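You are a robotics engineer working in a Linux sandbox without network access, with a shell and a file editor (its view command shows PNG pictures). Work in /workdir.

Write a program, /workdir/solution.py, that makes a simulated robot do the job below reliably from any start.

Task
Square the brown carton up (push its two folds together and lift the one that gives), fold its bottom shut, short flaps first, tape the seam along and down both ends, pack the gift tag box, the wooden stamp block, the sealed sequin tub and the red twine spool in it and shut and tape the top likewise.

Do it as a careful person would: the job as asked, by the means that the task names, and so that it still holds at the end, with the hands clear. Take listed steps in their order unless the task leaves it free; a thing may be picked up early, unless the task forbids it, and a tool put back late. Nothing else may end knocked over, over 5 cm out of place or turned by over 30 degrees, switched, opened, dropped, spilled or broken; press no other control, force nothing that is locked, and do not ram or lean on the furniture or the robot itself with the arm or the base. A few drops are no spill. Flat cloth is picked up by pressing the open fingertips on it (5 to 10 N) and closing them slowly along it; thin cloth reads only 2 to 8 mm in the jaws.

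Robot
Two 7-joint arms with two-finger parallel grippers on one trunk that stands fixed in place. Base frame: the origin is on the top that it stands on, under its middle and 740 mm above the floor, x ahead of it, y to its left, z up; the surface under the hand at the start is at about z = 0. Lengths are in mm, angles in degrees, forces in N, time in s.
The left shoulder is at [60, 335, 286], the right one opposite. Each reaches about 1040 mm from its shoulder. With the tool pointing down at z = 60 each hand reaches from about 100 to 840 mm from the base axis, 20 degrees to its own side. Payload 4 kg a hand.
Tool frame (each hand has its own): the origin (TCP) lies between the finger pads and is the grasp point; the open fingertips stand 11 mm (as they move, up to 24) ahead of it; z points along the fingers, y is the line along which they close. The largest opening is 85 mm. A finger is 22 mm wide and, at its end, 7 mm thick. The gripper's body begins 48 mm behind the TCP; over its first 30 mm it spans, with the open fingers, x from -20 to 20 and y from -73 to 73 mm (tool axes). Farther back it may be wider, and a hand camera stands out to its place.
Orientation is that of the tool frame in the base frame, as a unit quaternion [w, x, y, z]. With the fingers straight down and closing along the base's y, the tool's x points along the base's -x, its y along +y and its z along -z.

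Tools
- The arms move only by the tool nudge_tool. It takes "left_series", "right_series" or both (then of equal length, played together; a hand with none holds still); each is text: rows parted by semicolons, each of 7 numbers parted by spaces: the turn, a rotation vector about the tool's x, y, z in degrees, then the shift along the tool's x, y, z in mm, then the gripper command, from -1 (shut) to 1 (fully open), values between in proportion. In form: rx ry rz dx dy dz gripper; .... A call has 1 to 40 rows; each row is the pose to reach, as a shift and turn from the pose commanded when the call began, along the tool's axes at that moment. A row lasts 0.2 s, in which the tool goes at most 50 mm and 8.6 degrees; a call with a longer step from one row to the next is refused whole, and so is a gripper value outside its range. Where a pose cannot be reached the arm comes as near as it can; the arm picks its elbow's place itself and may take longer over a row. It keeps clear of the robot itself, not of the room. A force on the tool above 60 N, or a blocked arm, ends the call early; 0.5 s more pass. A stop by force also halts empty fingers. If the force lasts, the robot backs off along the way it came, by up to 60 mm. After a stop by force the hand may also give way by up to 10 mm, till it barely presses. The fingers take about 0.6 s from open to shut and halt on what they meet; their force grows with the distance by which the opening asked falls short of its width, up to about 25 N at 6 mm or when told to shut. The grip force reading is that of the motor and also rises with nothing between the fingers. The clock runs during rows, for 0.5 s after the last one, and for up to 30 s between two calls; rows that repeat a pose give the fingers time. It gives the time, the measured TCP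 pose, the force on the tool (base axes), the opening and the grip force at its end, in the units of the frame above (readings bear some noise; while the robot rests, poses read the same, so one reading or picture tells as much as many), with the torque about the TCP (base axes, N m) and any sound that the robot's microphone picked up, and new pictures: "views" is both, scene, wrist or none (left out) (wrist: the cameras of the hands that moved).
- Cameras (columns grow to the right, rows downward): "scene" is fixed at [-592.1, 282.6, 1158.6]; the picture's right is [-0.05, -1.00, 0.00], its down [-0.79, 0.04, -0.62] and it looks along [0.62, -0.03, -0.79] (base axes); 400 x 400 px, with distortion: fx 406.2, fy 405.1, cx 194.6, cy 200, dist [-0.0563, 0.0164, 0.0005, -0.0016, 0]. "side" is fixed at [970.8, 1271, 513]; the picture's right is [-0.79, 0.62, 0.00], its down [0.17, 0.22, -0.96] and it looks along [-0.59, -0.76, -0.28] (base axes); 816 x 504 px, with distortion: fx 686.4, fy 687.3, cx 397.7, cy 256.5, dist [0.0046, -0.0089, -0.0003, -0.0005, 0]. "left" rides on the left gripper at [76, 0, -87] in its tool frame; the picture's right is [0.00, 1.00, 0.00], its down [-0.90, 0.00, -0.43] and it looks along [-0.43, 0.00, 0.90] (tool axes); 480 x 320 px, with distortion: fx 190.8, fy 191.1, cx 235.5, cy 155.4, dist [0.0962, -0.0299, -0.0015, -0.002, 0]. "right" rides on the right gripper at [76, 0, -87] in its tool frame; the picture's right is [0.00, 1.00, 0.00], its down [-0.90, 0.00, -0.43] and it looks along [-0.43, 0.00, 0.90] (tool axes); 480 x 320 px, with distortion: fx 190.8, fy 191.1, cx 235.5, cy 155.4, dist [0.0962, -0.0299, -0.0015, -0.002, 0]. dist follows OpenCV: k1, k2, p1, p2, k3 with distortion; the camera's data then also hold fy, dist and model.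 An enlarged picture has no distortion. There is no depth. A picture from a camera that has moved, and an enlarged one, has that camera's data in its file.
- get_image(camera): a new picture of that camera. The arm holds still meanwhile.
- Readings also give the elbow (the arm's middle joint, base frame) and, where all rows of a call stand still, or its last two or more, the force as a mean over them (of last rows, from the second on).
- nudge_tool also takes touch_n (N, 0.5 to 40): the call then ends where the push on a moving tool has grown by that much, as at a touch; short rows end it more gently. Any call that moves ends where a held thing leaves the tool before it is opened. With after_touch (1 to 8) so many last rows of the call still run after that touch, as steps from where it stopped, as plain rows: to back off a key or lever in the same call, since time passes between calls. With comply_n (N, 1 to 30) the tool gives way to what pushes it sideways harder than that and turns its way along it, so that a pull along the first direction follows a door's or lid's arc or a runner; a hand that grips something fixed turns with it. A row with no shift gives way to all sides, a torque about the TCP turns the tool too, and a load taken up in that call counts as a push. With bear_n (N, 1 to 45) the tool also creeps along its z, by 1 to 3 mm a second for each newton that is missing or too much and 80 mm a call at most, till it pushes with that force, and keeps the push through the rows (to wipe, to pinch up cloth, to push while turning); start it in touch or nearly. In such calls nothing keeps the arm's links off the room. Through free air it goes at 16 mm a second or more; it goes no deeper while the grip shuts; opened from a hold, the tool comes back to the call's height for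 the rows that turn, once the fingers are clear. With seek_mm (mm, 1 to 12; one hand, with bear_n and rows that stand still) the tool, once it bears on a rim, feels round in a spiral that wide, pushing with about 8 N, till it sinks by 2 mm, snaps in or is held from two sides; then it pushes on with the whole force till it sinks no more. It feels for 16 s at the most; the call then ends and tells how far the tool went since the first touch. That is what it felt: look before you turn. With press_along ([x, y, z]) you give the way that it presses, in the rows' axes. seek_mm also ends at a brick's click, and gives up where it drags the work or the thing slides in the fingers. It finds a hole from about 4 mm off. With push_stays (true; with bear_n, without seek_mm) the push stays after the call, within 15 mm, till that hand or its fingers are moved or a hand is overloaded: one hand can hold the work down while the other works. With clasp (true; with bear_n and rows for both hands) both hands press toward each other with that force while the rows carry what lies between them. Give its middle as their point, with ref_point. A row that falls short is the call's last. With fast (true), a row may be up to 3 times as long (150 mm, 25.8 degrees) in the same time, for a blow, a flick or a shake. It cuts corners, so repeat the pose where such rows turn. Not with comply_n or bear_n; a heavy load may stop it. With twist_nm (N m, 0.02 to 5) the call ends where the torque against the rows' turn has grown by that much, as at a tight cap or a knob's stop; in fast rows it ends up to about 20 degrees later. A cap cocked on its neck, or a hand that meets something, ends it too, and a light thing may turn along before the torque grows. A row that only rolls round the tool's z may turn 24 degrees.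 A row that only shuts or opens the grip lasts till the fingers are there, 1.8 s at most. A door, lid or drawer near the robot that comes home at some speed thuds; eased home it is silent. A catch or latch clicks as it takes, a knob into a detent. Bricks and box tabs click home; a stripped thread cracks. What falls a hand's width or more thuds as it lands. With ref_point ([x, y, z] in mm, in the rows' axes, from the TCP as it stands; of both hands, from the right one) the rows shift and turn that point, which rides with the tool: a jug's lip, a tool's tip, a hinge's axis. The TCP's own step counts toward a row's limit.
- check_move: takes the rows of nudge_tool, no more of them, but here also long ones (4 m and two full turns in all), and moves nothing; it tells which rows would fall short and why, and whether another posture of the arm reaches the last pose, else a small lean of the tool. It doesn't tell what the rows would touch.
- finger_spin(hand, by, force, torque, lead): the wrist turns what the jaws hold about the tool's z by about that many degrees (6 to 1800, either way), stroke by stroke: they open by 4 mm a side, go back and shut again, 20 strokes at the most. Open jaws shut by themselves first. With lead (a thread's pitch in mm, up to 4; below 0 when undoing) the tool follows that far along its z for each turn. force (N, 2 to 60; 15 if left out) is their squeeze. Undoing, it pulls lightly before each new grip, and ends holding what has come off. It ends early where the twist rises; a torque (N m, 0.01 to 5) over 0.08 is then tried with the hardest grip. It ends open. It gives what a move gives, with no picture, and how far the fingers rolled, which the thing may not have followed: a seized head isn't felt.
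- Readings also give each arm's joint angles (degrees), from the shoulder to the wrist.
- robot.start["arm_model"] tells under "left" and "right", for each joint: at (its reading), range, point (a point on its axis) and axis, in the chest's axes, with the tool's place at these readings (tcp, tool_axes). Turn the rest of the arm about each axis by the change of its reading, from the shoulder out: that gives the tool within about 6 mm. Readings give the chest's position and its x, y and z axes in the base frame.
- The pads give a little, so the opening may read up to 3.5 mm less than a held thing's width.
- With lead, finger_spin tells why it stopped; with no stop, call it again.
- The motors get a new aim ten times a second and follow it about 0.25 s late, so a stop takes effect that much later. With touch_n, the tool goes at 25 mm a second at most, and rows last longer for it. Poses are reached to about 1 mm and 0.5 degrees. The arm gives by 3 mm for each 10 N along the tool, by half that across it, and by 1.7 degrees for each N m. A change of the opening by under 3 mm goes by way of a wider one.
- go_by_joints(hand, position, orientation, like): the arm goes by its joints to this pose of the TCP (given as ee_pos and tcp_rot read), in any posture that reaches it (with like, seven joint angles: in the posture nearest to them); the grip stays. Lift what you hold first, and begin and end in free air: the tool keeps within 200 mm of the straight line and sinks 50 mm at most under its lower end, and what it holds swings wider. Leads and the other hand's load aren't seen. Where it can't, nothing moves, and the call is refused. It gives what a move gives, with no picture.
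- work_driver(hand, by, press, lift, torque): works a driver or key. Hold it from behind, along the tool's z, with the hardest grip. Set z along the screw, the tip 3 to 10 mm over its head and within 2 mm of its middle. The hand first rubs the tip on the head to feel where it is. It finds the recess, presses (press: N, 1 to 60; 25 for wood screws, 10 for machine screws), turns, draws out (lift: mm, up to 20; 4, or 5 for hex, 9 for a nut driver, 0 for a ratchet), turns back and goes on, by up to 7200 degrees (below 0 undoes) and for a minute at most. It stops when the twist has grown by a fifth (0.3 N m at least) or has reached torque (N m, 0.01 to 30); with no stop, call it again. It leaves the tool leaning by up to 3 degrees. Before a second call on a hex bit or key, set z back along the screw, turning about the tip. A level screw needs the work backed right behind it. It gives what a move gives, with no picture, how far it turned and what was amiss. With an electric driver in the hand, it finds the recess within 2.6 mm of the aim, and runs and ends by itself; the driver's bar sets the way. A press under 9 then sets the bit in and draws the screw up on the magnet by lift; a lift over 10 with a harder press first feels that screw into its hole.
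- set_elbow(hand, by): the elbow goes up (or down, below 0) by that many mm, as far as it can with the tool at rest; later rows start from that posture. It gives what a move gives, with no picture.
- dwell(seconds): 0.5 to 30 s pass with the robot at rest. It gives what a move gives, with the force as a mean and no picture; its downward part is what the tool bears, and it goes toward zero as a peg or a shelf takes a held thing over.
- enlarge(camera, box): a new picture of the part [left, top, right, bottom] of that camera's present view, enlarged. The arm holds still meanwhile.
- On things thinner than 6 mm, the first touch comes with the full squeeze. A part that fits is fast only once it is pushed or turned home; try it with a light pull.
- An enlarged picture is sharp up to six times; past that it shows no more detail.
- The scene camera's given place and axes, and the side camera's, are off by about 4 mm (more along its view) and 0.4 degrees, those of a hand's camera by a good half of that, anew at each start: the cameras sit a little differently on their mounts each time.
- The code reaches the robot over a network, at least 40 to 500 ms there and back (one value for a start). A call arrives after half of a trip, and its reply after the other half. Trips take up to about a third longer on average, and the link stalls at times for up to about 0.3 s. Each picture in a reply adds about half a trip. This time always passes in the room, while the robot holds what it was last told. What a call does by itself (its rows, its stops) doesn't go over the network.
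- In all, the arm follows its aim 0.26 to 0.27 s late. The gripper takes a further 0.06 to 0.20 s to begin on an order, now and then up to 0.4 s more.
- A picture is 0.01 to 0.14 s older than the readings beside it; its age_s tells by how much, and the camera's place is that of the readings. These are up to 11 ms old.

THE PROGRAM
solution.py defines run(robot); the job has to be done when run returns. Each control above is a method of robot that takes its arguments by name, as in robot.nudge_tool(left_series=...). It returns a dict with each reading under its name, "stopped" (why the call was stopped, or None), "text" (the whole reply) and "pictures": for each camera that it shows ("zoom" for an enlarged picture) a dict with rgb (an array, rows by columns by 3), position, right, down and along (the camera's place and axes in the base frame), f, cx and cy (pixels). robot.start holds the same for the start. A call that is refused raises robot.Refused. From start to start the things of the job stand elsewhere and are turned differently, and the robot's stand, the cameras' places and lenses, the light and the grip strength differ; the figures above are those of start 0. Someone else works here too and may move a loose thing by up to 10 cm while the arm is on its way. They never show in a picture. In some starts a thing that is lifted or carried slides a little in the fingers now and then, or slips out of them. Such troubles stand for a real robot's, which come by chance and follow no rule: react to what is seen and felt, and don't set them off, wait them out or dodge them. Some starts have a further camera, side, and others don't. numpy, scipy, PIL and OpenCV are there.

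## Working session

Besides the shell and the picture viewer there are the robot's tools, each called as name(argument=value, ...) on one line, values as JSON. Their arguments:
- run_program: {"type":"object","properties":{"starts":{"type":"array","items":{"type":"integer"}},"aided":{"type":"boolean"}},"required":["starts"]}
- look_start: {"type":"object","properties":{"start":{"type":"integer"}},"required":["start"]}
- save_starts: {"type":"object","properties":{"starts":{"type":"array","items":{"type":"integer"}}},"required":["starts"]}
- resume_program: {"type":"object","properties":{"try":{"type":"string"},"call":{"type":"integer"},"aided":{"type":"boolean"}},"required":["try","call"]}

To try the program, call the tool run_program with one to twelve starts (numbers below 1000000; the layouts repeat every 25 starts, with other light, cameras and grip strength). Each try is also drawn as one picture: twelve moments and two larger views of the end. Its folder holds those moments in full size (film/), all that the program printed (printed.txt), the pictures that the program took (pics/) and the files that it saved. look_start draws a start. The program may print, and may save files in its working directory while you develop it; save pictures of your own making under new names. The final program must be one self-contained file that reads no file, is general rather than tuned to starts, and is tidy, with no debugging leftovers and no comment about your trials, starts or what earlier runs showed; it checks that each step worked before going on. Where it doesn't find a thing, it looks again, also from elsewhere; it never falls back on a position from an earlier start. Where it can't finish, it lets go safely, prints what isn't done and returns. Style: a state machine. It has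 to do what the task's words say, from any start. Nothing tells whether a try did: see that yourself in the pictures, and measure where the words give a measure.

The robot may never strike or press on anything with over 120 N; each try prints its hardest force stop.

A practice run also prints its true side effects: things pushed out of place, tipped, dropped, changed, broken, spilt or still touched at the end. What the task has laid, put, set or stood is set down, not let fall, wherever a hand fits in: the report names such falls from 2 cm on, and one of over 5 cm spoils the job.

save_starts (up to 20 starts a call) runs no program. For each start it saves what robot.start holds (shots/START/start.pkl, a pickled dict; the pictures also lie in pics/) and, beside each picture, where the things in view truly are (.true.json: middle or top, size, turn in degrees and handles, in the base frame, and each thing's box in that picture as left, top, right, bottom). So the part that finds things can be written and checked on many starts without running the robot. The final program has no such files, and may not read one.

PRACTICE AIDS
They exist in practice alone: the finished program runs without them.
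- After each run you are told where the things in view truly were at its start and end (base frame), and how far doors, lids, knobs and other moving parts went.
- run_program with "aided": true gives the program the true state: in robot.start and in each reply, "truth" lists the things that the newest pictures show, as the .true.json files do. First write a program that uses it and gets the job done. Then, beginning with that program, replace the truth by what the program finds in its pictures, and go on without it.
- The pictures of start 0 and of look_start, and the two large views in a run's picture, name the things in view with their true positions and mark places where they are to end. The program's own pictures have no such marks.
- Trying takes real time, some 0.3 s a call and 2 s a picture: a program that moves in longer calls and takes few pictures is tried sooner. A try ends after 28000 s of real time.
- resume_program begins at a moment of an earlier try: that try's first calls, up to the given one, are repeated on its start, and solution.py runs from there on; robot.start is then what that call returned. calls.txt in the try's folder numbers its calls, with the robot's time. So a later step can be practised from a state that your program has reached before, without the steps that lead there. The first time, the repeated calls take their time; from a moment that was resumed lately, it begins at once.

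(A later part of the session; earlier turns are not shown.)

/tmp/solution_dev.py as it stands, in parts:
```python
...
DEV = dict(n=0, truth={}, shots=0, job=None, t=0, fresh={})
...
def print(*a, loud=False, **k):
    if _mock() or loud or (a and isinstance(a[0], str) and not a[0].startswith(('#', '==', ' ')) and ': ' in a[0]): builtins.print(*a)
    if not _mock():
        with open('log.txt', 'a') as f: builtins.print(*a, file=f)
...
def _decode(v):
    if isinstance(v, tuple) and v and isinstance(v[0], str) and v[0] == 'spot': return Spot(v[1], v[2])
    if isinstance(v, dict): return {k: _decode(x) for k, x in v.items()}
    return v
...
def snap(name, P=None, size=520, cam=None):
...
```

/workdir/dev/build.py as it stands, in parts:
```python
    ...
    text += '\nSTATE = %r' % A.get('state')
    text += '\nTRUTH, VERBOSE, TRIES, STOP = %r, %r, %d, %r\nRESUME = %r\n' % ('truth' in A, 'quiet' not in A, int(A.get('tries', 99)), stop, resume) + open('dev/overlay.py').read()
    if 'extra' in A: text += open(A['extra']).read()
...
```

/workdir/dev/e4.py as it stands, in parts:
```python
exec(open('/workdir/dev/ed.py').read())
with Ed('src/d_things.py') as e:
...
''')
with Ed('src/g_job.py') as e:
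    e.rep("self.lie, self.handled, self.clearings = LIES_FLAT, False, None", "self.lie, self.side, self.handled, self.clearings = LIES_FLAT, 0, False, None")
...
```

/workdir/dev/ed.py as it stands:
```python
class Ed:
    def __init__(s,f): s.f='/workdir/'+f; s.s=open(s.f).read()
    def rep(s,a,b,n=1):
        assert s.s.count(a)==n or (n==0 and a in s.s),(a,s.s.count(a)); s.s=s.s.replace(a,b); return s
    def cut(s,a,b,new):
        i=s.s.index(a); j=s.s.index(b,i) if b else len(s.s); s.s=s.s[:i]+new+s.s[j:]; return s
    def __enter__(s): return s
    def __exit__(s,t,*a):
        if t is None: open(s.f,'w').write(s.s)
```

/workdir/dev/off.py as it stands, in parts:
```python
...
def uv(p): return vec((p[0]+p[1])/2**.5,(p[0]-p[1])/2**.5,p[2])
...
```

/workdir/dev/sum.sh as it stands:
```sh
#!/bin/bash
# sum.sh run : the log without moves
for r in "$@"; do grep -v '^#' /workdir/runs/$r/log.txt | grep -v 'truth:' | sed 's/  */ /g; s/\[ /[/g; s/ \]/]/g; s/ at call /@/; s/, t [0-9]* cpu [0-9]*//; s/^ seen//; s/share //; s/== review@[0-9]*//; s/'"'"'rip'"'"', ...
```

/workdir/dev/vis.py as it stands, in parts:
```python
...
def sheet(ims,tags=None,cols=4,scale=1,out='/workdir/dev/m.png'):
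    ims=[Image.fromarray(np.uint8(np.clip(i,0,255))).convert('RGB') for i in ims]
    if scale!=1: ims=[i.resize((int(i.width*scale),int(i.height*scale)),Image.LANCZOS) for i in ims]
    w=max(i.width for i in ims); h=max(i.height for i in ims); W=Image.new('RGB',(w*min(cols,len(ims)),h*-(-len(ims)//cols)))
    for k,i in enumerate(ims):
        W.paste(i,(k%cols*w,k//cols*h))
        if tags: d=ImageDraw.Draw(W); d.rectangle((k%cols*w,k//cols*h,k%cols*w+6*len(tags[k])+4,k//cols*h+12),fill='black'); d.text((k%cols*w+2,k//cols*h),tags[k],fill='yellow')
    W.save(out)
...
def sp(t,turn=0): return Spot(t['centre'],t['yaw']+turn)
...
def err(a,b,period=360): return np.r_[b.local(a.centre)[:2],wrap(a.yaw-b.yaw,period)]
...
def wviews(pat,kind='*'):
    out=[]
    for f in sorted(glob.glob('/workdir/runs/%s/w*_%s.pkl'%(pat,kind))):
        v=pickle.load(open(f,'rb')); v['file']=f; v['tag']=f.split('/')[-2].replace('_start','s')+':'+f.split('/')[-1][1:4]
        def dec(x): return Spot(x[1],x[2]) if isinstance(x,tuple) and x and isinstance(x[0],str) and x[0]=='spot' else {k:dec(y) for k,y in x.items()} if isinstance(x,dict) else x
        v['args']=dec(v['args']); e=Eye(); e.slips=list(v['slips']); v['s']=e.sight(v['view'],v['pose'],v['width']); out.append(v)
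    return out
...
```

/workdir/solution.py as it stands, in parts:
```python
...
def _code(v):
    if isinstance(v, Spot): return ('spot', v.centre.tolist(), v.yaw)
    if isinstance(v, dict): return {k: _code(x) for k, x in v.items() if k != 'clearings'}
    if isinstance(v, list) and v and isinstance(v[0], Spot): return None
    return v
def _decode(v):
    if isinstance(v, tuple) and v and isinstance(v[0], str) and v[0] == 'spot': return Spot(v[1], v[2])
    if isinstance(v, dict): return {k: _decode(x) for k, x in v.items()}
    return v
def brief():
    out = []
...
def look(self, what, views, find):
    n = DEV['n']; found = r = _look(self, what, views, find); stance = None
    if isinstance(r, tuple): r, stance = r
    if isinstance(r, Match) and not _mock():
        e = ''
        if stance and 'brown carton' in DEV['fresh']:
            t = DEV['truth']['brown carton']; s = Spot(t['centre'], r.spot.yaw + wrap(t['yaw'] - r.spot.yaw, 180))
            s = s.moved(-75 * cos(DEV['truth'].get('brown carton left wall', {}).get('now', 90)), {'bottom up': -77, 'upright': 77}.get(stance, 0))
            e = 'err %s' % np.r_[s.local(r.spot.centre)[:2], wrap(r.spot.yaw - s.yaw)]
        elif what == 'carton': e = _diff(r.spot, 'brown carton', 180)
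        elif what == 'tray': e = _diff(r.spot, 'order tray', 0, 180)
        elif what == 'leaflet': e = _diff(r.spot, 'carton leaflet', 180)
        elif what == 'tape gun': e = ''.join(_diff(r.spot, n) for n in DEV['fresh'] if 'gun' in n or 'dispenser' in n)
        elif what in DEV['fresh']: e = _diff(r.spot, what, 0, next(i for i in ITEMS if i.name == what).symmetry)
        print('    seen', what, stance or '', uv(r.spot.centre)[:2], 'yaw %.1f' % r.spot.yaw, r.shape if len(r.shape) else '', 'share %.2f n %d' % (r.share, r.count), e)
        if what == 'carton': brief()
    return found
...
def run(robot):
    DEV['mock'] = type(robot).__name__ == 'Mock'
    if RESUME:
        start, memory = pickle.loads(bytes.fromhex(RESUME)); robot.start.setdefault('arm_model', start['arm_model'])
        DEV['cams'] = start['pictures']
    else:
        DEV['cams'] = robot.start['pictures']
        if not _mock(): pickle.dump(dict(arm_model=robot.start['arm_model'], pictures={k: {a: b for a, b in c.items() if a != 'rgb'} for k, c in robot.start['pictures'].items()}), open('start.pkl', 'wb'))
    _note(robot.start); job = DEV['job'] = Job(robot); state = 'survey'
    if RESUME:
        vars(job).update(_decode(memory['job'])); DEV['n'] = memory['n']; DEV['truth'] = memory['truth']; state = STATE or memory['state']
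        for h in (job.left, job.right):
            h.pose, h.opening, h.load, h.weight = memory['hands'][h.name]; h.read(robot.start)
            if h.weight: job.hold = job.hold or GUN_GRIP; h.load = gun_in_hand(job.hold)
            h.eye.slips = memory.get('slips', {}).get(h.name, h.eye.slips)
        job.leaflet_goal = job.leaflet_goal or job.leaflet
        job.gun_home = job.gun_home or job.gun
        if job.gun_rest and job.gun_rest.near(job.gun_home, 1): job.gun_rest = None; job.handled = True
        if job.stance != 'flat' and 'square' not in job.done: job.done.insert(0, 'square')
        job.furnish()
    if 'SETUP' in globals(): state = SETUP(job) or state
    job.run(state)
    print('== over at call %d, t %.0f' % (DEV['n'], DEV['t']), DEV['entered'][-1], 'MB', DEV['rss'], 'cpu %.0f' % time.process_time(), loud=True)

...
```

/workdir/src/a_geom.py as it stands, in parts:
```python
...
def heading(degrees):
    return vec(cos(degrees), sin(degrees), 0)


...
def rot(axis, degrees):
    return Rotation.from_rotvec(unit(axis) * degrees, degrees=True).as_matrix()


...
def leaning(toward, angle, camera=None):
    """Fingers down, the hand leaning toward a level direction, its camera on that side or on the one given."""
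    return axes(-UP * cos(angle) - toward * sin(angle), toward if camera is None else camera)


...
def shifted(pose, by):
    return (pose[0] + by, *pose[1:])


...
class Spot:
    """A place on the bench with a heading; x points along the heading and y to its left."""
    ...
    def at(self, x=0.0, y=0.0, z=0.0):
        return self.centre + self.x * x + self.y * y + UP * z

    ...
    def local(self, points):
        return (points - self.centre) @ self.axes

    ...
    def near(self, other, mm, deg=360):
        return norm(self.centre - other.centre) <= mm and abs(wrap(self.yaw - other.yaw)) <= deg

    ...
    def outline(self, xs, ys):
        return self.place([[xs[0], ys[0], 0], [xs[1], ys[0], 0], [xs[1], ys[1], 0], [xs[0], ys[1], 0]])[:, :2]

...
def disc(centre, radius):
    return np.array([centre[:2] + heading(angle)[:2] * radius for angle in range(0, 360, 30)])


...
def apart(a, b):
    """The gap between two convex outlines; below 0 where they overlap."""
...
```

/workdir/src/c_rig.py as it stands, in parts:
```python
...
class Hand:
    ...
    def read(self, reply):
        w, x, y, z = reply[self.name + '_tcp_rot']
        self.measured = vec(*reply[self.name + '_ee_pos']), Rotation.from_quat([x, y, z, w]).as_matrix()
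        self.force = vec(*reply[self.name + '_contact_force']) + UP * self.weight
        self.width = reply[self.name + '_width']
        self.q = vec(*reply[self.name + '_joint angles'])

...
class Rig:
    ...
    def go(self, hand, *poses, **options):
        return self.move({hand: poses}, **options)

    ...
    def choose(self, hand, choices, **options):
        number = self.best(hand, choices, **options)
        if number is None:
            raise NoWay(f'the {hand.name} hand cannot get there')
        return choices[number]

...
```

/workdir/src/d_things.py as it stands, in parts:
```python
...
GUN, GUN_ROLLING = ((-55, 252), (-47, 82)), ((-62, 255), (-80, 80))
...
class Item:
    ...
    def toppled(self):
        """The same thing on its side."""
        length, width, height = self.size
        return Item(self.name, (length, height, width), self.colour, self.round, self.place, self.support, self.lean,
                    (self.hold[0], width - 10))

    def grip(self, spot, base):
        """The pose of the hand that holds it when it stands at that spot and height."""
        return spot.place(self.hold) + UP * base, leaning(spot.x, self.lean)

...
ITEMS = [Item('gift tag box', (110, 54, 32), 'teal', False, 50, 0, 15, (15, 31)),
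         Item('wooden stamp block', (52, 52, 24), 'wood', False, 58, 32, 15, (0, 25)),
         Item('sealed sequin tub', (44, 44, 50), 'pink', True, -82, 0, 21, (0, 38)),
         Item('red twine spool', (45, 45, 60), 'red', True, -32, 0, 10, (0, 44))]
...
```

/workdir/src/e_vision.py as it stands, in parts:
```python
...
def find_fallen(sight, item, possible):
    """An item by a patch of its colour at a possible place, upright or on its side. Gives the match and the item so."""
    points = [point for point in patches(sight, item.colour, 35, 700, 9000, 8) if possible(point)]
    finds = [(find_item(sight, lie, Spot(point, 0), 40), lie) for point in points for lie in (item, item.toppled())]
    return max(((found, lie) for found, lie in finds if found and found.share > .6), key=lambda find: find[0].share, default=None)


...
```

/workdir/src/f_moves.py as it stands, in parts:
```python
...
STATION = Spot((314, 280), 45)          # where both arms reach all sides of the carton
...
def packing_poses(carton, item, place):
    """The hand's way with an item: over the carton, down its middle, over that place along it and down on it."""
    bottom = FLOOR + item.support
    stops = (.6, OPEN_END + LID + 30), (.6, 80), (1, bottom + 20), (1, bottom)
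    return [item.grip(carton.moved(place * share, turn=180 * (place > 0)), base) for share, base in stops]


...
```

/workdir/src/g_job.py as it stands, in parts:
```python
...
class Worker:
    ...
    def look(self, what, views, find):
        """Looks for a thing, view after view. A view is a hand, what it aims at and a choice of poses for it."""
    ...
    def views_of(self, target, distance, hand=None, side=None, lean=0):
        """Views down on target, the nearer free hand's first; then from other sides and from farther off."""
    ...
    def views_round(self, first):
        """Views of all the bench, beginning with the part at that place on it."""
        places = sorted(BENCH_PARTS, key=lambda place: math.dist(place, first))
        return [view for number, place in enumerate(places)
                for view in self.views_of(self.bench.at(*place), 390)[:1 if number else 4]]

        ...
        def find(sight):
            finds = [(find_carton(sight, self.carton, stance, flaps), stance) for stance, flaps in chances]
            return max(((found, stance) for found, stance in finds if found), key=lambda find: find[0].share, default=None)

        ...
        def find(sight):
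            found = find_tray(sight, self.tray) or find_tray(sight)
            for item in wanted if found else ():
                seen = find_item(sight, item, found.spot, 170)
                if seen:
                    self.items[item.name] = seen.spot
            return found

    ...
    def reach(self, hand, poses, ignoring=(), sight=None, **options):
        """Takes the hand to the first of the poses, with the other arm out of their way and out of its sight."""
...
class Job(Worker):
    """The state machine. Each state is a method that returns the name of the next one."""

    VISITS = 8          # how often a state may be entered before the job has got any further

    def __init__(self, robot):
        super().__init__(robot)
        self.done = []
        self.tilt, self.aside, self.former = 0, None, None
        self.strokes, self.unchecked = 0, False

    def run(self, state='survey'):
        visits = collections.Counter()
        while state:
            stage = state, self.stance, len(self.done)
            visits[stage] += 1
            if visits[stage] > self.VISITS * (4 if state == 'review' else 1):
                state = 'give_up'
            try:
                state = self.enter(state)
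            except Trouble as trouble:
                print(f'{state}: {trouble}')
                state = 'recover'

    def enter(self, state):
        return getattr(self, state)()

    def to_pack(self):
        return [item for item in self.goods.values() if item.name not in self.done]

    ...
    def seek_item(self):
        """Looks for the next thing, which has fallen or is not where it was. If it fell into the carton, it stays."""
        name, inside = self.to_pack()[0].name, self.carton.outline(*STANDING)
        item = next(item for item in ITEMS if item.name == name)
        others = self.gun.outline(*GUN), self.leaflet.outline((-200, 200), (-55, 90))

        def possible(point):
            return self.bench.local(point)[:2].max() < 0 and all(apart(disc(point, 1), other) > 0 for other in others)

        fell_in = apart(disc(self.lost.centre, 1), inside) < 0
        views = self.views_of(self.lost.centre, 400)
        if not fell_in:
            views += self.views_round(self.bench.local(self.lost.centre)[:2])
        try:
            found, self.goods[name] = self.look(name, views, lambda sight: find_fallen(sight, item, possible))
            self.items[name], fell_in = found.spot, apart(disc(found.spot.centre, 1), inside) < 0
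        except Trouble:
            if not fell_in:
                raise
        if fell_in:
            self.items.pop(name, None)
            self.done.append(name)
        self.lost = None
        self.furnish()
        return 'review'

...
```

```bash
cd /workdir && timeout 500 python3 - <<'E'
exec(open('/workdir/dev/vis.py').read())
import time
V=wviews('071_start1[01]*','pick')[::3]
print(len(V)); bad=0;n=0
for v in V:
    a=v['args']; item=[i for i in ITEMS if i.name not in a['done']][0]
    if item.name not in v['truth']: continue
    others=a['gun'].outline(*GUN),a['leaflet'].outline((-200,200),(-55,90))
    possible=lambda p: a['bench'].local(p)[:2].max()<0 and all(apart(disc(p,1),o)>0 for o in others)
    t=time.time(); r=find_fallen(v['s'],item,possible); n+=1
    tr=sp(v['truth'][item.name])
    if not r or r[1] is not item or not r[0].spot.near(tr,6):
        bad+=1; print(v['tag'],item.name,r and (r[1].size,round(r[0].share,2),err(r[0].spot,tr)),'%.1fs'%(time.time()-t))
print(n,bad)
E
cat > dev/x9.py <<'E'

def SETUP(job):
    rig, h = job.rig, job.left
    plan = {'gift tag box': ('bench', 80), 'wooden stamp block': ('carton', 0), 'sealed sequin tub': ('bench', 75), 'red twine spool': ('bench', 75)}
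    state = 'pick'
    for _ in range(40):
        if state == 'stow' and job.to_pack()[0].name in plan:
            item = job.to_pack()[0]; where, tilt = plan.pop(item.name)
            try:
                if where == 'carton':
                    poses = [[packing_poses(job.carton, item, -40)[0]]]
                else:
                    poses = [[(Spot(STATION.at(x, y), 0).at(z=z), rot(heading(yaw), tilt) @ leaning(heading(yaw), item.lean))] for z in (105, 130) for x, y in ((210, 120), (230, 190), (200, 40), (120, 190)) for yaw in range(0, 360, 45)]
                job.reach(h, rig.choose(h, poses, enough=15, ignoring=('other arm',))); load = h.load; h.load = None
                rig.grip(h, 85); rig.go(h, shifted(h.pose, -50 * h.pose[1][:, 2])); rig.grip(h, 0); h.load = load
            except Trouble as t:
                print('setup: %s' % t)
            print('== DROP', item.name); state = 'recover'; DEV['troubles'] = -2
        try: state = job.enter(state)
        except Trouble as t: print(f'{state}: {t}'); state = 'recover'
        if state in ('fold_short', 'splay_long', None): break
    snap('packed', STATION.at(z=60), 400, 'scene')
    DEV['entered'] += ['hold_seam']
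    return 'hold_seam'
E
python3 - <<'E'
exec(open('/workdir/dev/ed.py').read())
with Ed('dev/overlay.py') as e:
    e.rep("        job.gun_home = job.gun_home or job.gun\n","        job.gun_home = job.gun_home or job.gun; job.lost = job.lost if 'lost' in memory['job'] else None\n")
    e.rep("    if isinstance(v, list) and v and isinstance(v[0], Spot): return None\n","    if isinstance(v, list) and v and isinstance(v[0], Spot): return None\n    if isinstance(v, Item): return ('item', v.name, v not in ITEMS)\n")
    e.rep("    if isinstance(v, dict): return {k: _decode(x) for k, x in v.items()}\n","    if isinstance(v, dict): return {k: _decode(x) for k, x in v.items()}\n    if isinstance(v, tuple) and v and isinstance(v[0], str) and v[0] == 'item': i = next(i for i in ITEMS if i.name == v[1]); return i.toppled() if v[2] else i\n")
    e.rep("    if isinstance(r, tuple): r, stance = r\n","    if isinstance(r, tuple): r, stance = r\n    if isinstance(stance, Item): print('    lies', stance.size); stance = None\n")
E
python3 dev/build.py from=071_start121:256 stop=hold_seam extra=dev/x9.py
```

```text
22
071s101:323 red twine spool None 0.0s
071s108:342 red twine spool None 0.0s
071s114:300 red twine spool None 0.0s
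071s115:312 red twine spool None 0.0s
071s117:307 red twine spool None 0.0s
071s119:306 red twine spool None 0.0s
22 6
runs/071_start121/mem256_pick.pkl
```

```bash
cd /workdir && sed -i 's/patches(sight, item.colour, 35, 700, 9000, 8)/patches(sight, item.colour, 35, 120, 9000, 8)/' src/e_vision.py && timeout 550 python3 - <<'E'
exec(open('/workdir/dev/vis.py').read())
import time
V=wviews('071_start1[01]*','pick')
V=V[1::3]+V[::6]
print(len(V)); bad=0;n=0
for v in V:
    a=v['args']; item=[i for i in ITEMS if i.name not in a['done']][0]
    if item.name not in v['truth']: continue
    others=a['gun'].outline(*GUN),a['leaflet'].outline((-200,200),(-55,90))
    possible=lambda p: a['bench'].local(p)[:2].max()<0 and all(apart(disc(p,1),o)>0 for o in others)
    t=time.time(); r=find_fallen(v['s'],item,possible); n+=1
    tr=sp(v['truth'][item.name])
    if not r or r[1] is not item or not r[0].spot.near(tr,6):
        bad+=1; print(v['tag'],item.name,r and (r[1].size,round(r[0].share,2),err(r[0].spot,tr)),'%.1fs'%(time.time()-t))
print(n,bad)
E
python3 dev/build.py from=071_start121:256 stop=hold_seam extra=dev/x9.py
```

```text
32
32 0
runs/071_start121/mem256_pick.pkl
```

resume_program(try="071_start121", call=256, aided=true)

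```text
start 121: the program ran to its end; ended at 3536 s after 1117 calls; force stops 0; side effects: order tray was pushed out of place; wood stamp was dropped, not set down; wooden stamp block was let fall 20 cm into its place; picture: runs/077_start121/film.png
truly, at the start (base frame, mm): brown carton middle [113.0, 198.0, 2.0], turned -135.0 degrees; gift tag box middle [409.0, 589.0, 20.0], turned -22.0 degrees; brown carton inside top [82.0, 230.0, 79.0], turned -135.0 degrees; wooden stamp block middle [297.0, 453.0, 16.0], turned -29.0 degrees; sealed sequin tub middle [384.0, 419.0, 29.0], turned -25.0 degrees; red twine spool middle [382.0, 507.0, 34.0], turned 155.0 degrees; carton leaflet middle [325.0, -14.0, 133.0], turned -135.0 degrees; order tray middle [371.0, 507.0, 5.0], turned -25.0 degrees
truly, at the end (base frame, mm): brown carton middle [373.0, 225.0, 52.0], turned -136.0 degrees; gift tag box middle [353.0, 312.0, 23.0], turned 43.0 degrees; brown carton inside top [320.0, 280.0, 8.0], turned -136.0 degrees; wooden stamp block middle [244.0, 264.0, 19.0], turned 53.0 degrees; sealed sequin tub middle [641.0, 248.0, 29.0], turned -25.0 degrees; red twine spool middle [640.0, 336.0, 34.0], turned 155.0 degrees; brown carton front top flap middle [372.0, 226.0, 141.0], turned to 1.2 degrees (shut 90.0, open 0.0); brown carton back top flap middle [262.0, 331.0, 141.0], turned to 0.3 degrees (shut 90.0, open 0.0); brown carton right top flap middle [237.0, 200.0, 137.0], turned to -0.0 degrees (shut 90.0, open 0.0); brown carton left top flap middle [398.0, 356.0, 137.0], turned to 0.0 degrees (shut 90.0, open 0.0); carton leaflet middle [325.0, -14.0, 133.0], turned -135.0 degrees; brown carton back wall middle [262.0, 331.0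, 52.0], turned to 92.5 degrees (shut 90.0, open 0.0); brown carton right wall middle [237.0, 201.0, 52.0], turned to 87.5 degrees (shut 90.0, open 0.0); brown carton left wall middle [398.0, 356.0, 52.0], turned to 87.5 degrees (shut 90.0, open 0.0); brown carton back bottom flap middle [288.0, 304.0, 2.0], turned to 90.0 degrees (shut 90.0, open 0.0); brown carton front bottom flap middle [346.0, 252.0, 2.0], turned to 90.0 degrees (shut 90.0, open 0.0)
truly, parts that move: brown carton left top flap turns from 90 (shut) to 0 (open) degrees: 0 at the start, 0 to 0 on the way, 0 at the end; brown carton left wall turns from 90 (shut) to 0 (open) degrees: 2 at the start, 2 to 135.1 on the way, 87.5 at the end; brown carton front top flap turns from 90 (shut) to 0 (open) degrees: 0 at the start, 0 to 6.2 on the way, 1.2 at the end; brown carton left bottom flap turns from 90 (shut) to 0 (open) degrees: 0 at the start, 0 to 133 on the way, 89.7 at the end; brown carton back top flap turns from 90 (shut) to 0 (open) degrees: 0 at the start, -2.1 to 1.5 on the way, 0.3 at the end; brown carton back wall turns from 90 (shut) to 0 (open) degrees: 178 at the start, 45 to 178 on the way, 92.5 at the end; brown carton front bottom flap turns from 90 (shut) to 0 (open) degrees: 0 at the start, 0 to 90.3 on the way, 90 at the end; brown carton back bottom flap turns from 90 (shut) to 0 (open) degrees: 0 at the start, 0 to 90.4 on the way, 90 at the end
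pick: cannot find the wooden stamp block
seek_item: cannot find the wooden stamp block
seek_item: cannot find the wooden stamp block
seek_item: cannot find the wooden stamp block
seek_item: cannot find the wooden stamp block
seek_item: cannot find the wooden stamp block
seek_item: cannot find the wooden stamp block
seek_item: cannot find the wooden stamp block
seek_item: cannot find the wooden stamp block
== over at call 1373, t 3535 hold_seam MB 471 cpu 1075
```

```bash
cd /workdir && W=420 dev/sum.sh 077_start121 | tail -50; ls runs/077_start121/*.png
```

```text
pick@256  gift tag box [765.2 174.7] yaw -21.7 1.00 n 63 err [-1.1 -1. 0.3] width 52.8 
DROP gift tag box 
recover@272  leaflet [220.6 237.] yaw 45.1 0.89 n 247 err [0.7 2.7 0.1]   carton upright [419.8 27.7] yaw 44.3 [0.3 0.3 0.2 2.] 0.89 n 134 err [-1.1 -0.1 0.3] 
seek_item@281  lies (110, 54, 32)  gift tag box [612.3 -139.6] yaw 65.3 1.00 n 50 err [-1.2 -1.4 0.3]   carton upright [419.7 27.2] yaw 44.2 [0.4 0.3 0.1 1.7] 0.90 n 136 err [-1.3 0.4 0.2] 
pick@288  gift tag box [611.6 -139.1] yaw 65.3 1.00 n 63 err [-0.4 -1.2 0.3] width 52.8 
stow@296  in hand [-11.2 0.1 23.9] 0 set True 4.799999999999997   carton upright [419. 28.9] yaw 44.2 [0.9 0.7 1.4 1.4] 0.92 n 111 err [-1.9 -1.3 0.2] 
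pick@305  wooden stamp block [589.5 193.2] yaw -28.1 0.98 n 41 err [0.4 -1.8 0.9] width 52.1 
DROP wooden stamp block 
recover@317  leaflet [221. 237.4] yaw 45.1 0.90 n 251 err [1. 2.3 0.1]   carton upright [419.3 27.2] yaw 44.1 [0.6 0.5 0.3 1.6] 0.92 n 141 err [-1.6 0.4 0.1] 
seek_item@326  lies (52, 24, 52)  wooden stamp block [178.5 -263.8] yaw 55.0 0.62 n 10 err [-144.2 272.3 2.]   carton upright [418.7 28.3] yaw 44.1 [0.4 0.3 1.5 1.5] 0.89 n 108 err [-2.2 -0.7 0.1] 
pick@342 pick: cannot find the wooden stamp block 
recover@366  leaflet [220.8 237.4] yaw 45.0 0.89 n 248 err [0.9 2.3 -0.]   carton upright [418.7 27.4] yaw 44.1 [0.3 0.7 0.2 1.8] 0.91 n 138 err [-2.3 0.2 0.1] 
seek_item@385 seek_item: cannot find the wooden stamp block 
recover@523  leaflet [220.6 237.3] yaw 45.1 0.89 n 249 err [0.7 2.4 0.1]   carton upright [419.4 26.6] yaw 44.2 [0.3 0.6 0.3 1.6] 0.93 n 141 err [-1.5 0.9 0.2] 
seek_item@533 seek_item: cannot find the wooden stamp block 
recover@679  leaflet [220.4 237.9] yaw 45.0 0.91 n 252 err [0.5 1.8 0.]   carton upright [419.1 26.8] yaw 44.0 [0.4 0.7 0. 1.8] 0.93 n 140 err [-1.9 0.8 0.] 
seek_item@691 seek_item: cannot find the wooden stamp block 
recover@865  leaflet [221.4 237.4] yaw 45.0 0.89 n 249 err [1.5 2.3 -0.]   carton upright [419.5 26.6] yaw 44.2 [0.3 0.4 0.2 1.4] 0.93 n 140 err [-1.4 1. 0.2] 
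seek_item@878 seek_item: cannot find the wooden stamp block 
recover@973  leaflet [221.1 237.6] yaw 45.0 0.90 n 254 err [1.2 2.1 -0.]   carton upright [419.8 26.4] yaw 44.0 [0.3 0.5 0.1 1.6] 0.93 n 141 err [-1.2 1.2 0.] 
seek_item@982 seek_item: cannot find the wooden stamp block 
recover@1056  leaflet [219.8 237.8] yaw 45.2 0.85 n 243 err [-0.1 1.9 0.2]   carton upright [419.4 26.8] yaw 44.1 [0.3 0.6 0.2 1.8] 0.93 n 140 err [-1.5 0.7 0.1] 
seek_item@1064 seek_item: cannot find the wooden stamp block 
recover@1176  leaflet [221. 237.6] yaw 45.1 0.89 n 246 err [1.1 2.2 0.1]   carton upright [419.4 26.7] yaw 44.1 [0.3 0.5 0.1 1.6] 0.93 n 141 err [-1.5 0.9 0.1] 
seek_item@1186 seek_item: cannot find the wooden stamp block 
recover@1276  leaflet [220.9 237.7] yaw 45.1 0.90 n 251 err [1. 2. 0.1]   carton upright [419.3 26.9] yaw 44.1 [0.4 0.5 0.1 1.6] 0.91 n 138 err [-1.7 0.7 0.1] 
seek_item@1288 seek_item: cannot find the wooden stamp block 
recover@1362  leaflet [219.3 237.2] yaw 45.2 0.88 n 252 err [-0.6 2.5 0.2]   carton upright [419.4 26.9] yaw 44.0 [0.3 0.5 -0. 1.8] 0.91 n 138 err [-1.6 0.6 -0.] 
hold_seam@1372 
over@1373, t 3535 hold_seam MB 471 cpu 1075 

runs/077_start121/film.png
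runs/077_start121/s1057_trouble.png
runs/077_start121/s1177_trouble.png
runs/077_start121/s1277_trouble.png
runs/077_start121/s1363_trouble.png
runs/077_start121/s1372_packed.png
runs/077_start121/s1373_end.png
runs/077_start121/s273_trouble.png
runs/077_start121/s318_trouble.png
runs/077_start121/s367_trouble.png
runs/077_start121/s524_trouble.png
runs/077_start121/s680_trouble.png
runs/077_start121/s866_trouble.png
runs/077_start121/s974_trouble.png
```

```bash
cd /workdir && python3 - <<'E'
exec(open('/workdir/dev/ed.py').read())
with Ed('src/e_vision.py') as e:
    e.rep("    return max(((found, lie) for found, lie in finds if found and found.share > .6), key=lambda find: find[0].share, default=None)\n",
"""    finds = [(found, lie) for found, lie in finds if found and found.whole > .65 and found.count > 14]
    return max(finds, key=lambda find: find[0].share, default=None)
""")
with Ed('src/g_job.py') as e:
    e.rep("self.bench.local(point)[:2].max() < 0 and all","self.bench.local(point)[:2].max() < -15 and all")
    e.rep("    VISITS = 8          # how often a state may be entered before the job has got any further\n",
"""    # How often a state may be entered before the job has got any further.
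    VISITS = collections.defaultdict(lambda: 8, review=32, survey=4, seek_gun=4, seek_item=3)
""")
    e.rep("self.VISITS * (4 if state == 'review' else 1)","self.VISITS[state]")
with Ed('dev/x9.py') as e:
    e.rep("plan = {'gift tag box': ('bench', 80), 'wooden stamp block': ('carton', 0), ","bad = 0; plan = {")
    e.rep("    state = 'pick'\n","    state = 'seek_item'\n")
    e.rep("        except Trouble as t: print(f'{state}: {t}'); state = 'recover'\n","        except Trouble as t:\n            print(f'{state}: {t}'); bad += 1 + 2 * state.startswith('seek'); state = 'recover'\n            if bad > 2: break\n")
E
timeout 280 python3 - <<'E'
exec(open('/workdir/dev/vis.py').read())
V=wviews('077_start121','seek_item')[:45:2]+wviews('071_start11[0-9]*','pick')[::4]
fp=0;R=[]
for v in V:
    a=v['args']
    others=a['gun'].outline(*GUN),a['leaflet'].outline((-200,200),(-55,90))
    possible=lambda p: a['bench'].local(p)[:2].max()<-15 and all(apart(disc(p,1),o)>0 for o in others)
    for item in ITEMS:
        r=find_fallen(v['s'],item,possible); t=v['all'].get(item.name)
        if r and (not r[0].spot.near(sp(t),12) or r[1] is not item): print('FALSE',v['tag'],item.name,r[1].size,round(r[0].whole,2),r[0].count,uv(r[0].spot.centre), uv(sp(t).centre))
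        elif r: R.append((item.name[:6],int(r[0].count),round(r[0].whole,2)))
print(len(V),len(R),sorted(R,key=lambda r:r[1])[:12])
E
python3 dev/build.py from=077_start121:326 state=seek_item stop=hold_seam extra=dev/x9.py
```

```text
FALSE 071s113:249 wooden stamp block (52, 24, 52) 0.66 23 [716.1 -38.8   0. ] [717. -24.   0.]
FALSE 071s113:249 sealed sequin tub (44, 50, 44) 0.8 24 [812.5 -27.5   0. ] [808.9 -29.7   0. ]
35 40 [('sealed', 22, np.float64(0.85)), ('sealed', 22, np.float64(0.85)), ('sealed', 22, np.float64(0.85)), ('sealed', 22, np.float64(0.73)), ('sealed', 22, np.float64(0.85)), ('sealed', 25, np.float64(0.89)), ('sealed', 26, np.float64(0.79)), ('sealed', 27, np.float64(0.82)), ('sealed', 27, np.float64(0.82)), ('sealed', 28, np.float64(0.85)), ('sealed', 28, np.float64(0.85)), ('sealed', 28, np.float64(0.78))]
runs/077_start121/mem326_seek_item.pkl
```

```bash
cd /workdir && python3 - <<'E'
exec(open('/workdir/dev/ed.py').read())
with Ed('src/g_job.py') as e:
    e.cut('''        fell_in = apart(disc(self.lost.centre, 1), inside) < 0
''','''        except Trouble:
            if not fell_in:''','''        def seen(views):
            return self.look(name, views, lambda sight: find_fallen(sight, item, possible))

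        fell_in = apart(disc(self.lost.centre, 1), inside) < 0
        views = self.views_of(self.lost.centre, 400)
        try:
            found, _ = seen(views[:2] if fell_in else views[:2] + self.views_round(self.bench.local(self.lost.centre)[:2]))
            found, self.goods[name] = seen(self.views_of(found.spot.at(z=40), 300))
            self.items[name], fell_in = found.spot, apart(disc(found.spot.centre, 1), inside) < 0
''')
E
python3 dev/build.py from=077_start121:326 state=seek_item stop=hold_seam extra=dev/x9.py
```

```text
runs/077_start121/mem326_seek_item.pkl
```

resume_program(try="077_start121", call=70, aided=true)

```text
start 121: the program ran to its end; ended at 715 s after 246 calls; force stops 0; side effects: order tray was pushed out of place; sequin tub is still touched; picture: runs/078_start121/film.png
truly, at the start (base frame, mm): brown carton middle [113.0, 198.0, 2.0], turned -135.0 degrees; gift tag box middle [409.0, 589.0, 20.0], turned -22.0 degrees; brown carton inside top [82.0, 230.0, 79.0], turned -135.0 degrees; wooden stamp block middle [297.0, 453.0, 16.0], turned -29.0 degrees; sealed sequin tub middle [384.0, 419.0, 29.0], turned -25.0 degrees; red twine spool middle [382.0, 507.0, 34.0], turned 155.0 degrees; carton leaflet middle [325.0, -14.0, 133.0], turned -135.0 degrees; order tray middle [371.0, 507.0, 5.0], turned -25.0 degrees
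truly, at the end (base frame, mm): brown carton middle [277.0, 287.0, 2.0], turned -133.0 degrees; gift tag box middle [666.0, 418.0, 20.0], turned -22.0 degrees; brown carton inside top [245.0, 318.0, 79.0], turned -133.0 degrees; wooden stamp block middle [554.0, 282.0, 16.0], turned -29.0 degrees; sealed sequin tub middle [371.0, 510.0, 281.0], turned -101.0 degrees; red twine spool middle [640.0, 336.0, 34.0], turned 155.0 degrees; brown carton left bottom flap middle [292.0, 427.0, 79.0], turned to 0.0 degrees (shut 90.0, open 0.0); brown carton left wall middle [354.0, 368.0, 79.0], turned to 89.7 degrees (shut 90.0, open 0.0); brown carton back bottom flap middle [212.0, 348.0, 155.0], turned to 0.1 degrees (shut 90.0, open 0.0); brown carton back wall middle [277.0, 287.0, 155.0], turned to 90.3 degrees (shut 90.0, open 0.0); brown carton back top flap middle [341.0, 226.0, 155.0], turned to 1.2 degrees (shut 90.0, open 0.0); brown carton left top flap middle [415.0, 310.0, 79.0], turned to 0.0 degrees (shut 90.0, open 0.0); brown carton front bottom flap middle [212.0, 348.0, 2.0], turned to 0.2 degrees (shut 90.0, open 0.0); brown carton right top flap middle [262.0, 148.0, 79.0], turned to -0.0 degrees (shut 90.0, open 0.0); brown carton right wall middle [200.0, 206.0, 79.0], turned to 89.7 degrees (shut 90.0, open 0.0); brown carton right bottom flap middle [138.0, 264.0, 79.0], turned to 0.1 degrees (shut 90.0, open 0.0)
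truly, parts that move: brown carton left top flap turns from 90 (shut) to 0 (open) degrees: 0 at the start, 0 to 0 on the way, 0 at the end; brown carton left wall turns from 90 (shut) to 0 (open) degrees: 2 at the start, 2 to 135.1 on the way, 89.7 at the end; brown carton front top flap turns from 90 (shut) to 0 (open) degrees: 0 at the start, 0 to 0.5 on the way, 0.5 at the end; brown carton left bottom flap turns from 90 (shut) to 0 (open) degrees: 0 at the start, 0 to 0 on the way, 0 at the end; brown carton back top flap turns from 90 (shut) to 0 (open) degrees: 0 at the start, 0 to 1.2 on the way, 1.2 at the end; brown carton back wall turns from 90 (shut) to 0 (open) degrees: 178 at the start, 45 to 178 on the way, 90.3 at the end; brown carton front bottom flap turns from 90 (shut) to 0 (open) degrees: 0 at the start, 0 to 0.2 on the way, 0.2 at the end; brown carton back bottom flap turns from 90 (shut) to 0 (open) degrees: 0 at the start, 0 to 0.1 on the way, 0.1 at the end
stow: the sealed sequin tub does not come to stand
stow: the sealed sequin tub does not come to stand
stow: the sealed sequin tub does not come to stand
== over at call 572, t 714 hold_seam MB 291 cpu 96
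```

resume_program(try="077_start121", call=326, aided=true)

```text
start 121: the program ran to its end; ended at 1042 s after 115 calls; force stops 0; side effects: order tray was pushed out of place; wood stamp was dropped, not set down; twine spool was dropped, not set down; wooden stamp block was let fall 20 cm into its place; red twine spool was let fall 5 cm into its place; picture: runs/079_start121/film.png
truly, at the start (base frame, mm): brown carton middle [113.0, 198.0, 2.0], turned -135.0 degrees; gift tag box middle [409.0, 589.0, 20.0], turned -22.0 degrees; brown carton inside top [82.0, 230.0, 79.0], turned -135.0 degrees; wooden stamp block middle [297.0, 453.0, 16.0], turned -29.0 degrees; sealed sequin tub middle [384.0, 419.0, 29.0], turned -25.0 degrees; red twine spool middle [382.0, 507.0, 34.0], turned 155.0 degrees; carton leaflet middle [325.0, -14.0, 133.0], turned -135.0 degrees; order tray middle [371.0, 507.0, 5.0], turned -25.0 degrees
truly, at the end (base frame, mm): brown carton middle [373.0, 225.0, 52.0], turned -136.0 degrees; gift tag box middle [353.0, 312.0, 23.0], turned 43.0 degrees; brown carton inside top [320.0, 280.0, 8.0], turned -136.0 degrees; wooden stamp block middle [244.0, 264.0, 19.0], turned 53.0 degrees; sealed sequin tub middle [291.0, 197.0, 29.0], turned 47.0 degrees; red twine spool middle [356.0, 526.0, 30.0], turned 170.0 degrees; brown carton back top flap middle [262.0, 331.0, 141.0], turned to 0.3 degrees (shut 90.0, open 0.0); brown carton front top flap middle [372.0, 226.0, 141.0], turned to 1.2 degrees (shut 90.0, open 0.0); brown carton right top flap middle [237.0, 200.0, 137.0], turned to -0.0 degrees (shut 90.0, open 0.0); brown carton left top flap middle [398.0, 356.0, 137.0], turned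 to 0.0 degrees (shut 90.0, open 0.0); carton leaflet middle [325.0, -14.0, 133.0], turned -135.0 degrees; brown carton back wall middle [262.0, 331.0, 52.0], turned to 92.5 degrees (shut 90.0, open 0.0); brown carton right wall middle [237.0, 201.0, 52.0], turned to 87.5 degrees (shut 90.0, open 0.0); brown carton left wall middle [398.0, 356.0, 52.0], turned to 87.5 degrees (shut 90.0, open 0.0); brown carton back bottom flap middle [288.0, 304.0, 2.0], turned to 90.0 degrees (shut 90.0, open 0.0); brown carton front bottom flap middle [346.0, 252.0, 2.0], turned to 90.0 degrees (shut 90.0, open 0.0)
truly, parts that move: brown carton right top flap turns from 90 (shut) to 0 (open) degrees: -0 at the start, -0 to -0 on the way, -0 at the end; brown carton right wall turns from 90 (shut) to 0 (open) degrees: 87.5 at the start, 87.5 to 87.5 on the way, 87.5 at the end; brown carton back top flap turns from 90 (shut) to 0 (open) degrees: 0.3 at the start, 0.3 to 0.3 on the way, 0.3 at the end; brown carton front top flap turns from 90 (shut) to 0 (open) degrees: 1.2 at the start, 1.2 to 1.2 on the way, 1.2 at the end; brown carton right bottom flap turns from 90 (shut) to 0 (open) degrees: 89.7 at the start, 89.7 to 89.7 on the way, 89.7 at the end; brown carton back wall turns from 90 (shut) to 0 (open) degrees: 92.5 at the start, 92.5 to 92.5 on the way, 92.5 at the end; brown carton back bottom flap turns from 90 (shut) to 0 (open) degrees: 90 at the start, 90 to 90 on the way, 90 at the end; brown carton front bottom flap turns from 90 (shut) to 0 (open) degrees: 90 at the start, 90 to 90 on the way, 90 at the end
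== over at call 441, t 1040 hold_seam MB 271 cpu 40
```

```bash
cd /workdir && W=420 dev/sum.sh 079_start121 | tail -50; ls runs/079_start121/*.png
```

```text
seek_item@326   carton upright [418.1 26.9] yaw 44.1 [0.5 0.7 0.8 1.5] 0.93 n 141 err [-2.8 0.7 0.1] 
pick@340  sealed sequin tub [627.4 277.1] yaw -22.6 0.85 n 28 err [-1.2 -0.9 0.4] width 42.8 
DROP sealed sequin tub 
recover@359  leaflet [220.4 237.2] yaw 45.1 0.89 n 249 err [0.5 2.5 0.1]   carton upright [419.1 26.7] yaw 44.2 [0.3 0.5 0.1 1.8] 0.91 n 137 err [-1.9 0.8 0.2] 
seek_item@374  lies (44, 44, 50)  sealed sequin tub [628.6 -119.4] yaw -0.5 1.00 n 20 err [-0.9 1.9 -0.5]  lies (44, 44, 50)  sealed sequin tub [628.6 -119.1] yaw -1.1 1.00 n 22 err [-0.9 1.6 -0.1]   carton upright [418.9 26.8] yaw 44.0 [0.3 0.5 -0. 1.8] 0.92 n 139 err [-2. 0.8 0.] 
pick@381  sealed sequin tub [629. -119.8] yaw -0.9 0.94 n 31 err [-0.5 2.4 0.1] width 43.1 
stow@389  in hand [3.4 -0. 18.4] 1 set True 27.799999999999997   carton upright [421.4 26.9] yaw 43.8 [0.3 0.8 1.3 1.3] 0.85 n 105 err [0.4 0.7 -0.2] 
pick@396  red twine spool [692.9 214.6] yaw -24.1 0.72 n 44 err [-0.6 -2.8 -0.1] width 45.0 
DROP red twine spool 
recover@412  leaflet [221. 237.4] yaw 45.1 0.89 n 247 err [1.1 2.3 0.1]   carton upright [419.3 26.3] yaw 44.2 [0.2 0.6 0.1 1.4] 0.93 n 140 err [-1.6 1.2 0.2] 
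seek_item@421  lies (45, 60, 45)  red twine spool [339.3 70.2] yaw 42.2 0.83 n 24 err [7.2 342.1 0.2]  lies (45, 60, 45)  red twine spool [348.5 68.7] yaw 48.2 0.89 n 31 err [3.1 333.7 0.2]   carton upright [418.5 28.2] yaw 44.1 [0.8 0.7 1.5 1.5] 0.89 n 109 err [-2.5 -0.6 0.1] 
hold_seam@440 
over@441, t 1040 hold_seam MB 271 cpu 40 

runs/079_start121/film.png
runs/079_start121/s360_trouble.png
runs/079_start121/s413_trouble.png
runs/079_start121/s440_packed.png
runs/079_start121/s441_end.png
```

```bash
cd /workdir && python3 - <<'E'
exec(open('/workdir/dev/vis.py').read())
V=wviews('079_start121','seek_item')
ims=[v['s'].rgb*170 for v in V]+[np.array(Image.open('runs/079_start121/s440_packed.png').resize((320,320)))]
sheet(ims,[v['tag'] for v in V]+['end'],cols=4,scale=.85)
for v in V: print(v['tag'], v['all'].get('red twine spool'), uv(v['args']['lost'].centre) if v['args']['lost'] else None)
E
```

```text
079s121:328 {'name': 'red twine spool', 'centre': [640.0, 336.0, 34.0], 'size': [45.0, 45.0, 60.0], 'yaw': 155.0, 'tilt': 0, 'foot_top_z': [4.0, 64.0]} [408.6  30.4   0. ]
079s121:335 {'name': 'red twine spool', 'centre': [640.0, 336.0, 34.0], 'size': [45.0, 45.0, 60.0], 'yaw': 155.0, 'tilt': 0, 'foot_top_z': [4.0, 64.0]} [408.6  30.4   0. ]
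079s121:377 {'name': 'red twine spool', 'centre': [640.0, 336.0, 34.0], 'size': [45.0, 45.0, 60.0], 'yaw': 155.0, 'tilt': 0, 'foot_top_z': [4.0, 64.0]} [647.4 -63.2   0. ]
079s121:379 {'name': 'red twine spool', 'centre': [640.0, 336.0, 34.0], 'size': [45.0, 45.0, 60.0], 'yaw': 155.0, 'tilt': 0, 'foot_top_z': [4.0, 64.0]} [647.4 -63.2   0. ]
079s121:424 {'name': 'red twine spool', 'centre': [356.0, 526.0, 30.0], 'size': [45.0, 45.0, 60.0], 'yaw': 170.0, 'tilt': 0, 'foot_top_z': [0.0, 60.0]} [639.3 -61.9   0. ]
079s121:428 {'name': 'red twine spool', 'centre': [356.0, 526.0, 30.0], 'size': [45.0, 45.0, 60.0], 'yaw': 170.0, 'tilt': 0, 'foot_top_z': [0.0, 60.0]} [639.3 -61.9   0. ]
079s121:432 {'name': 'red twine spool', 'centre': [356.0, 526.0, 30.0], 'size': [45.0, 45.0, 60.0], 'yaw': 170.0, 'tilt': 0, 'foot_top_z': [0.0, 60.0]} [639.3 -61.9   0. ]
```

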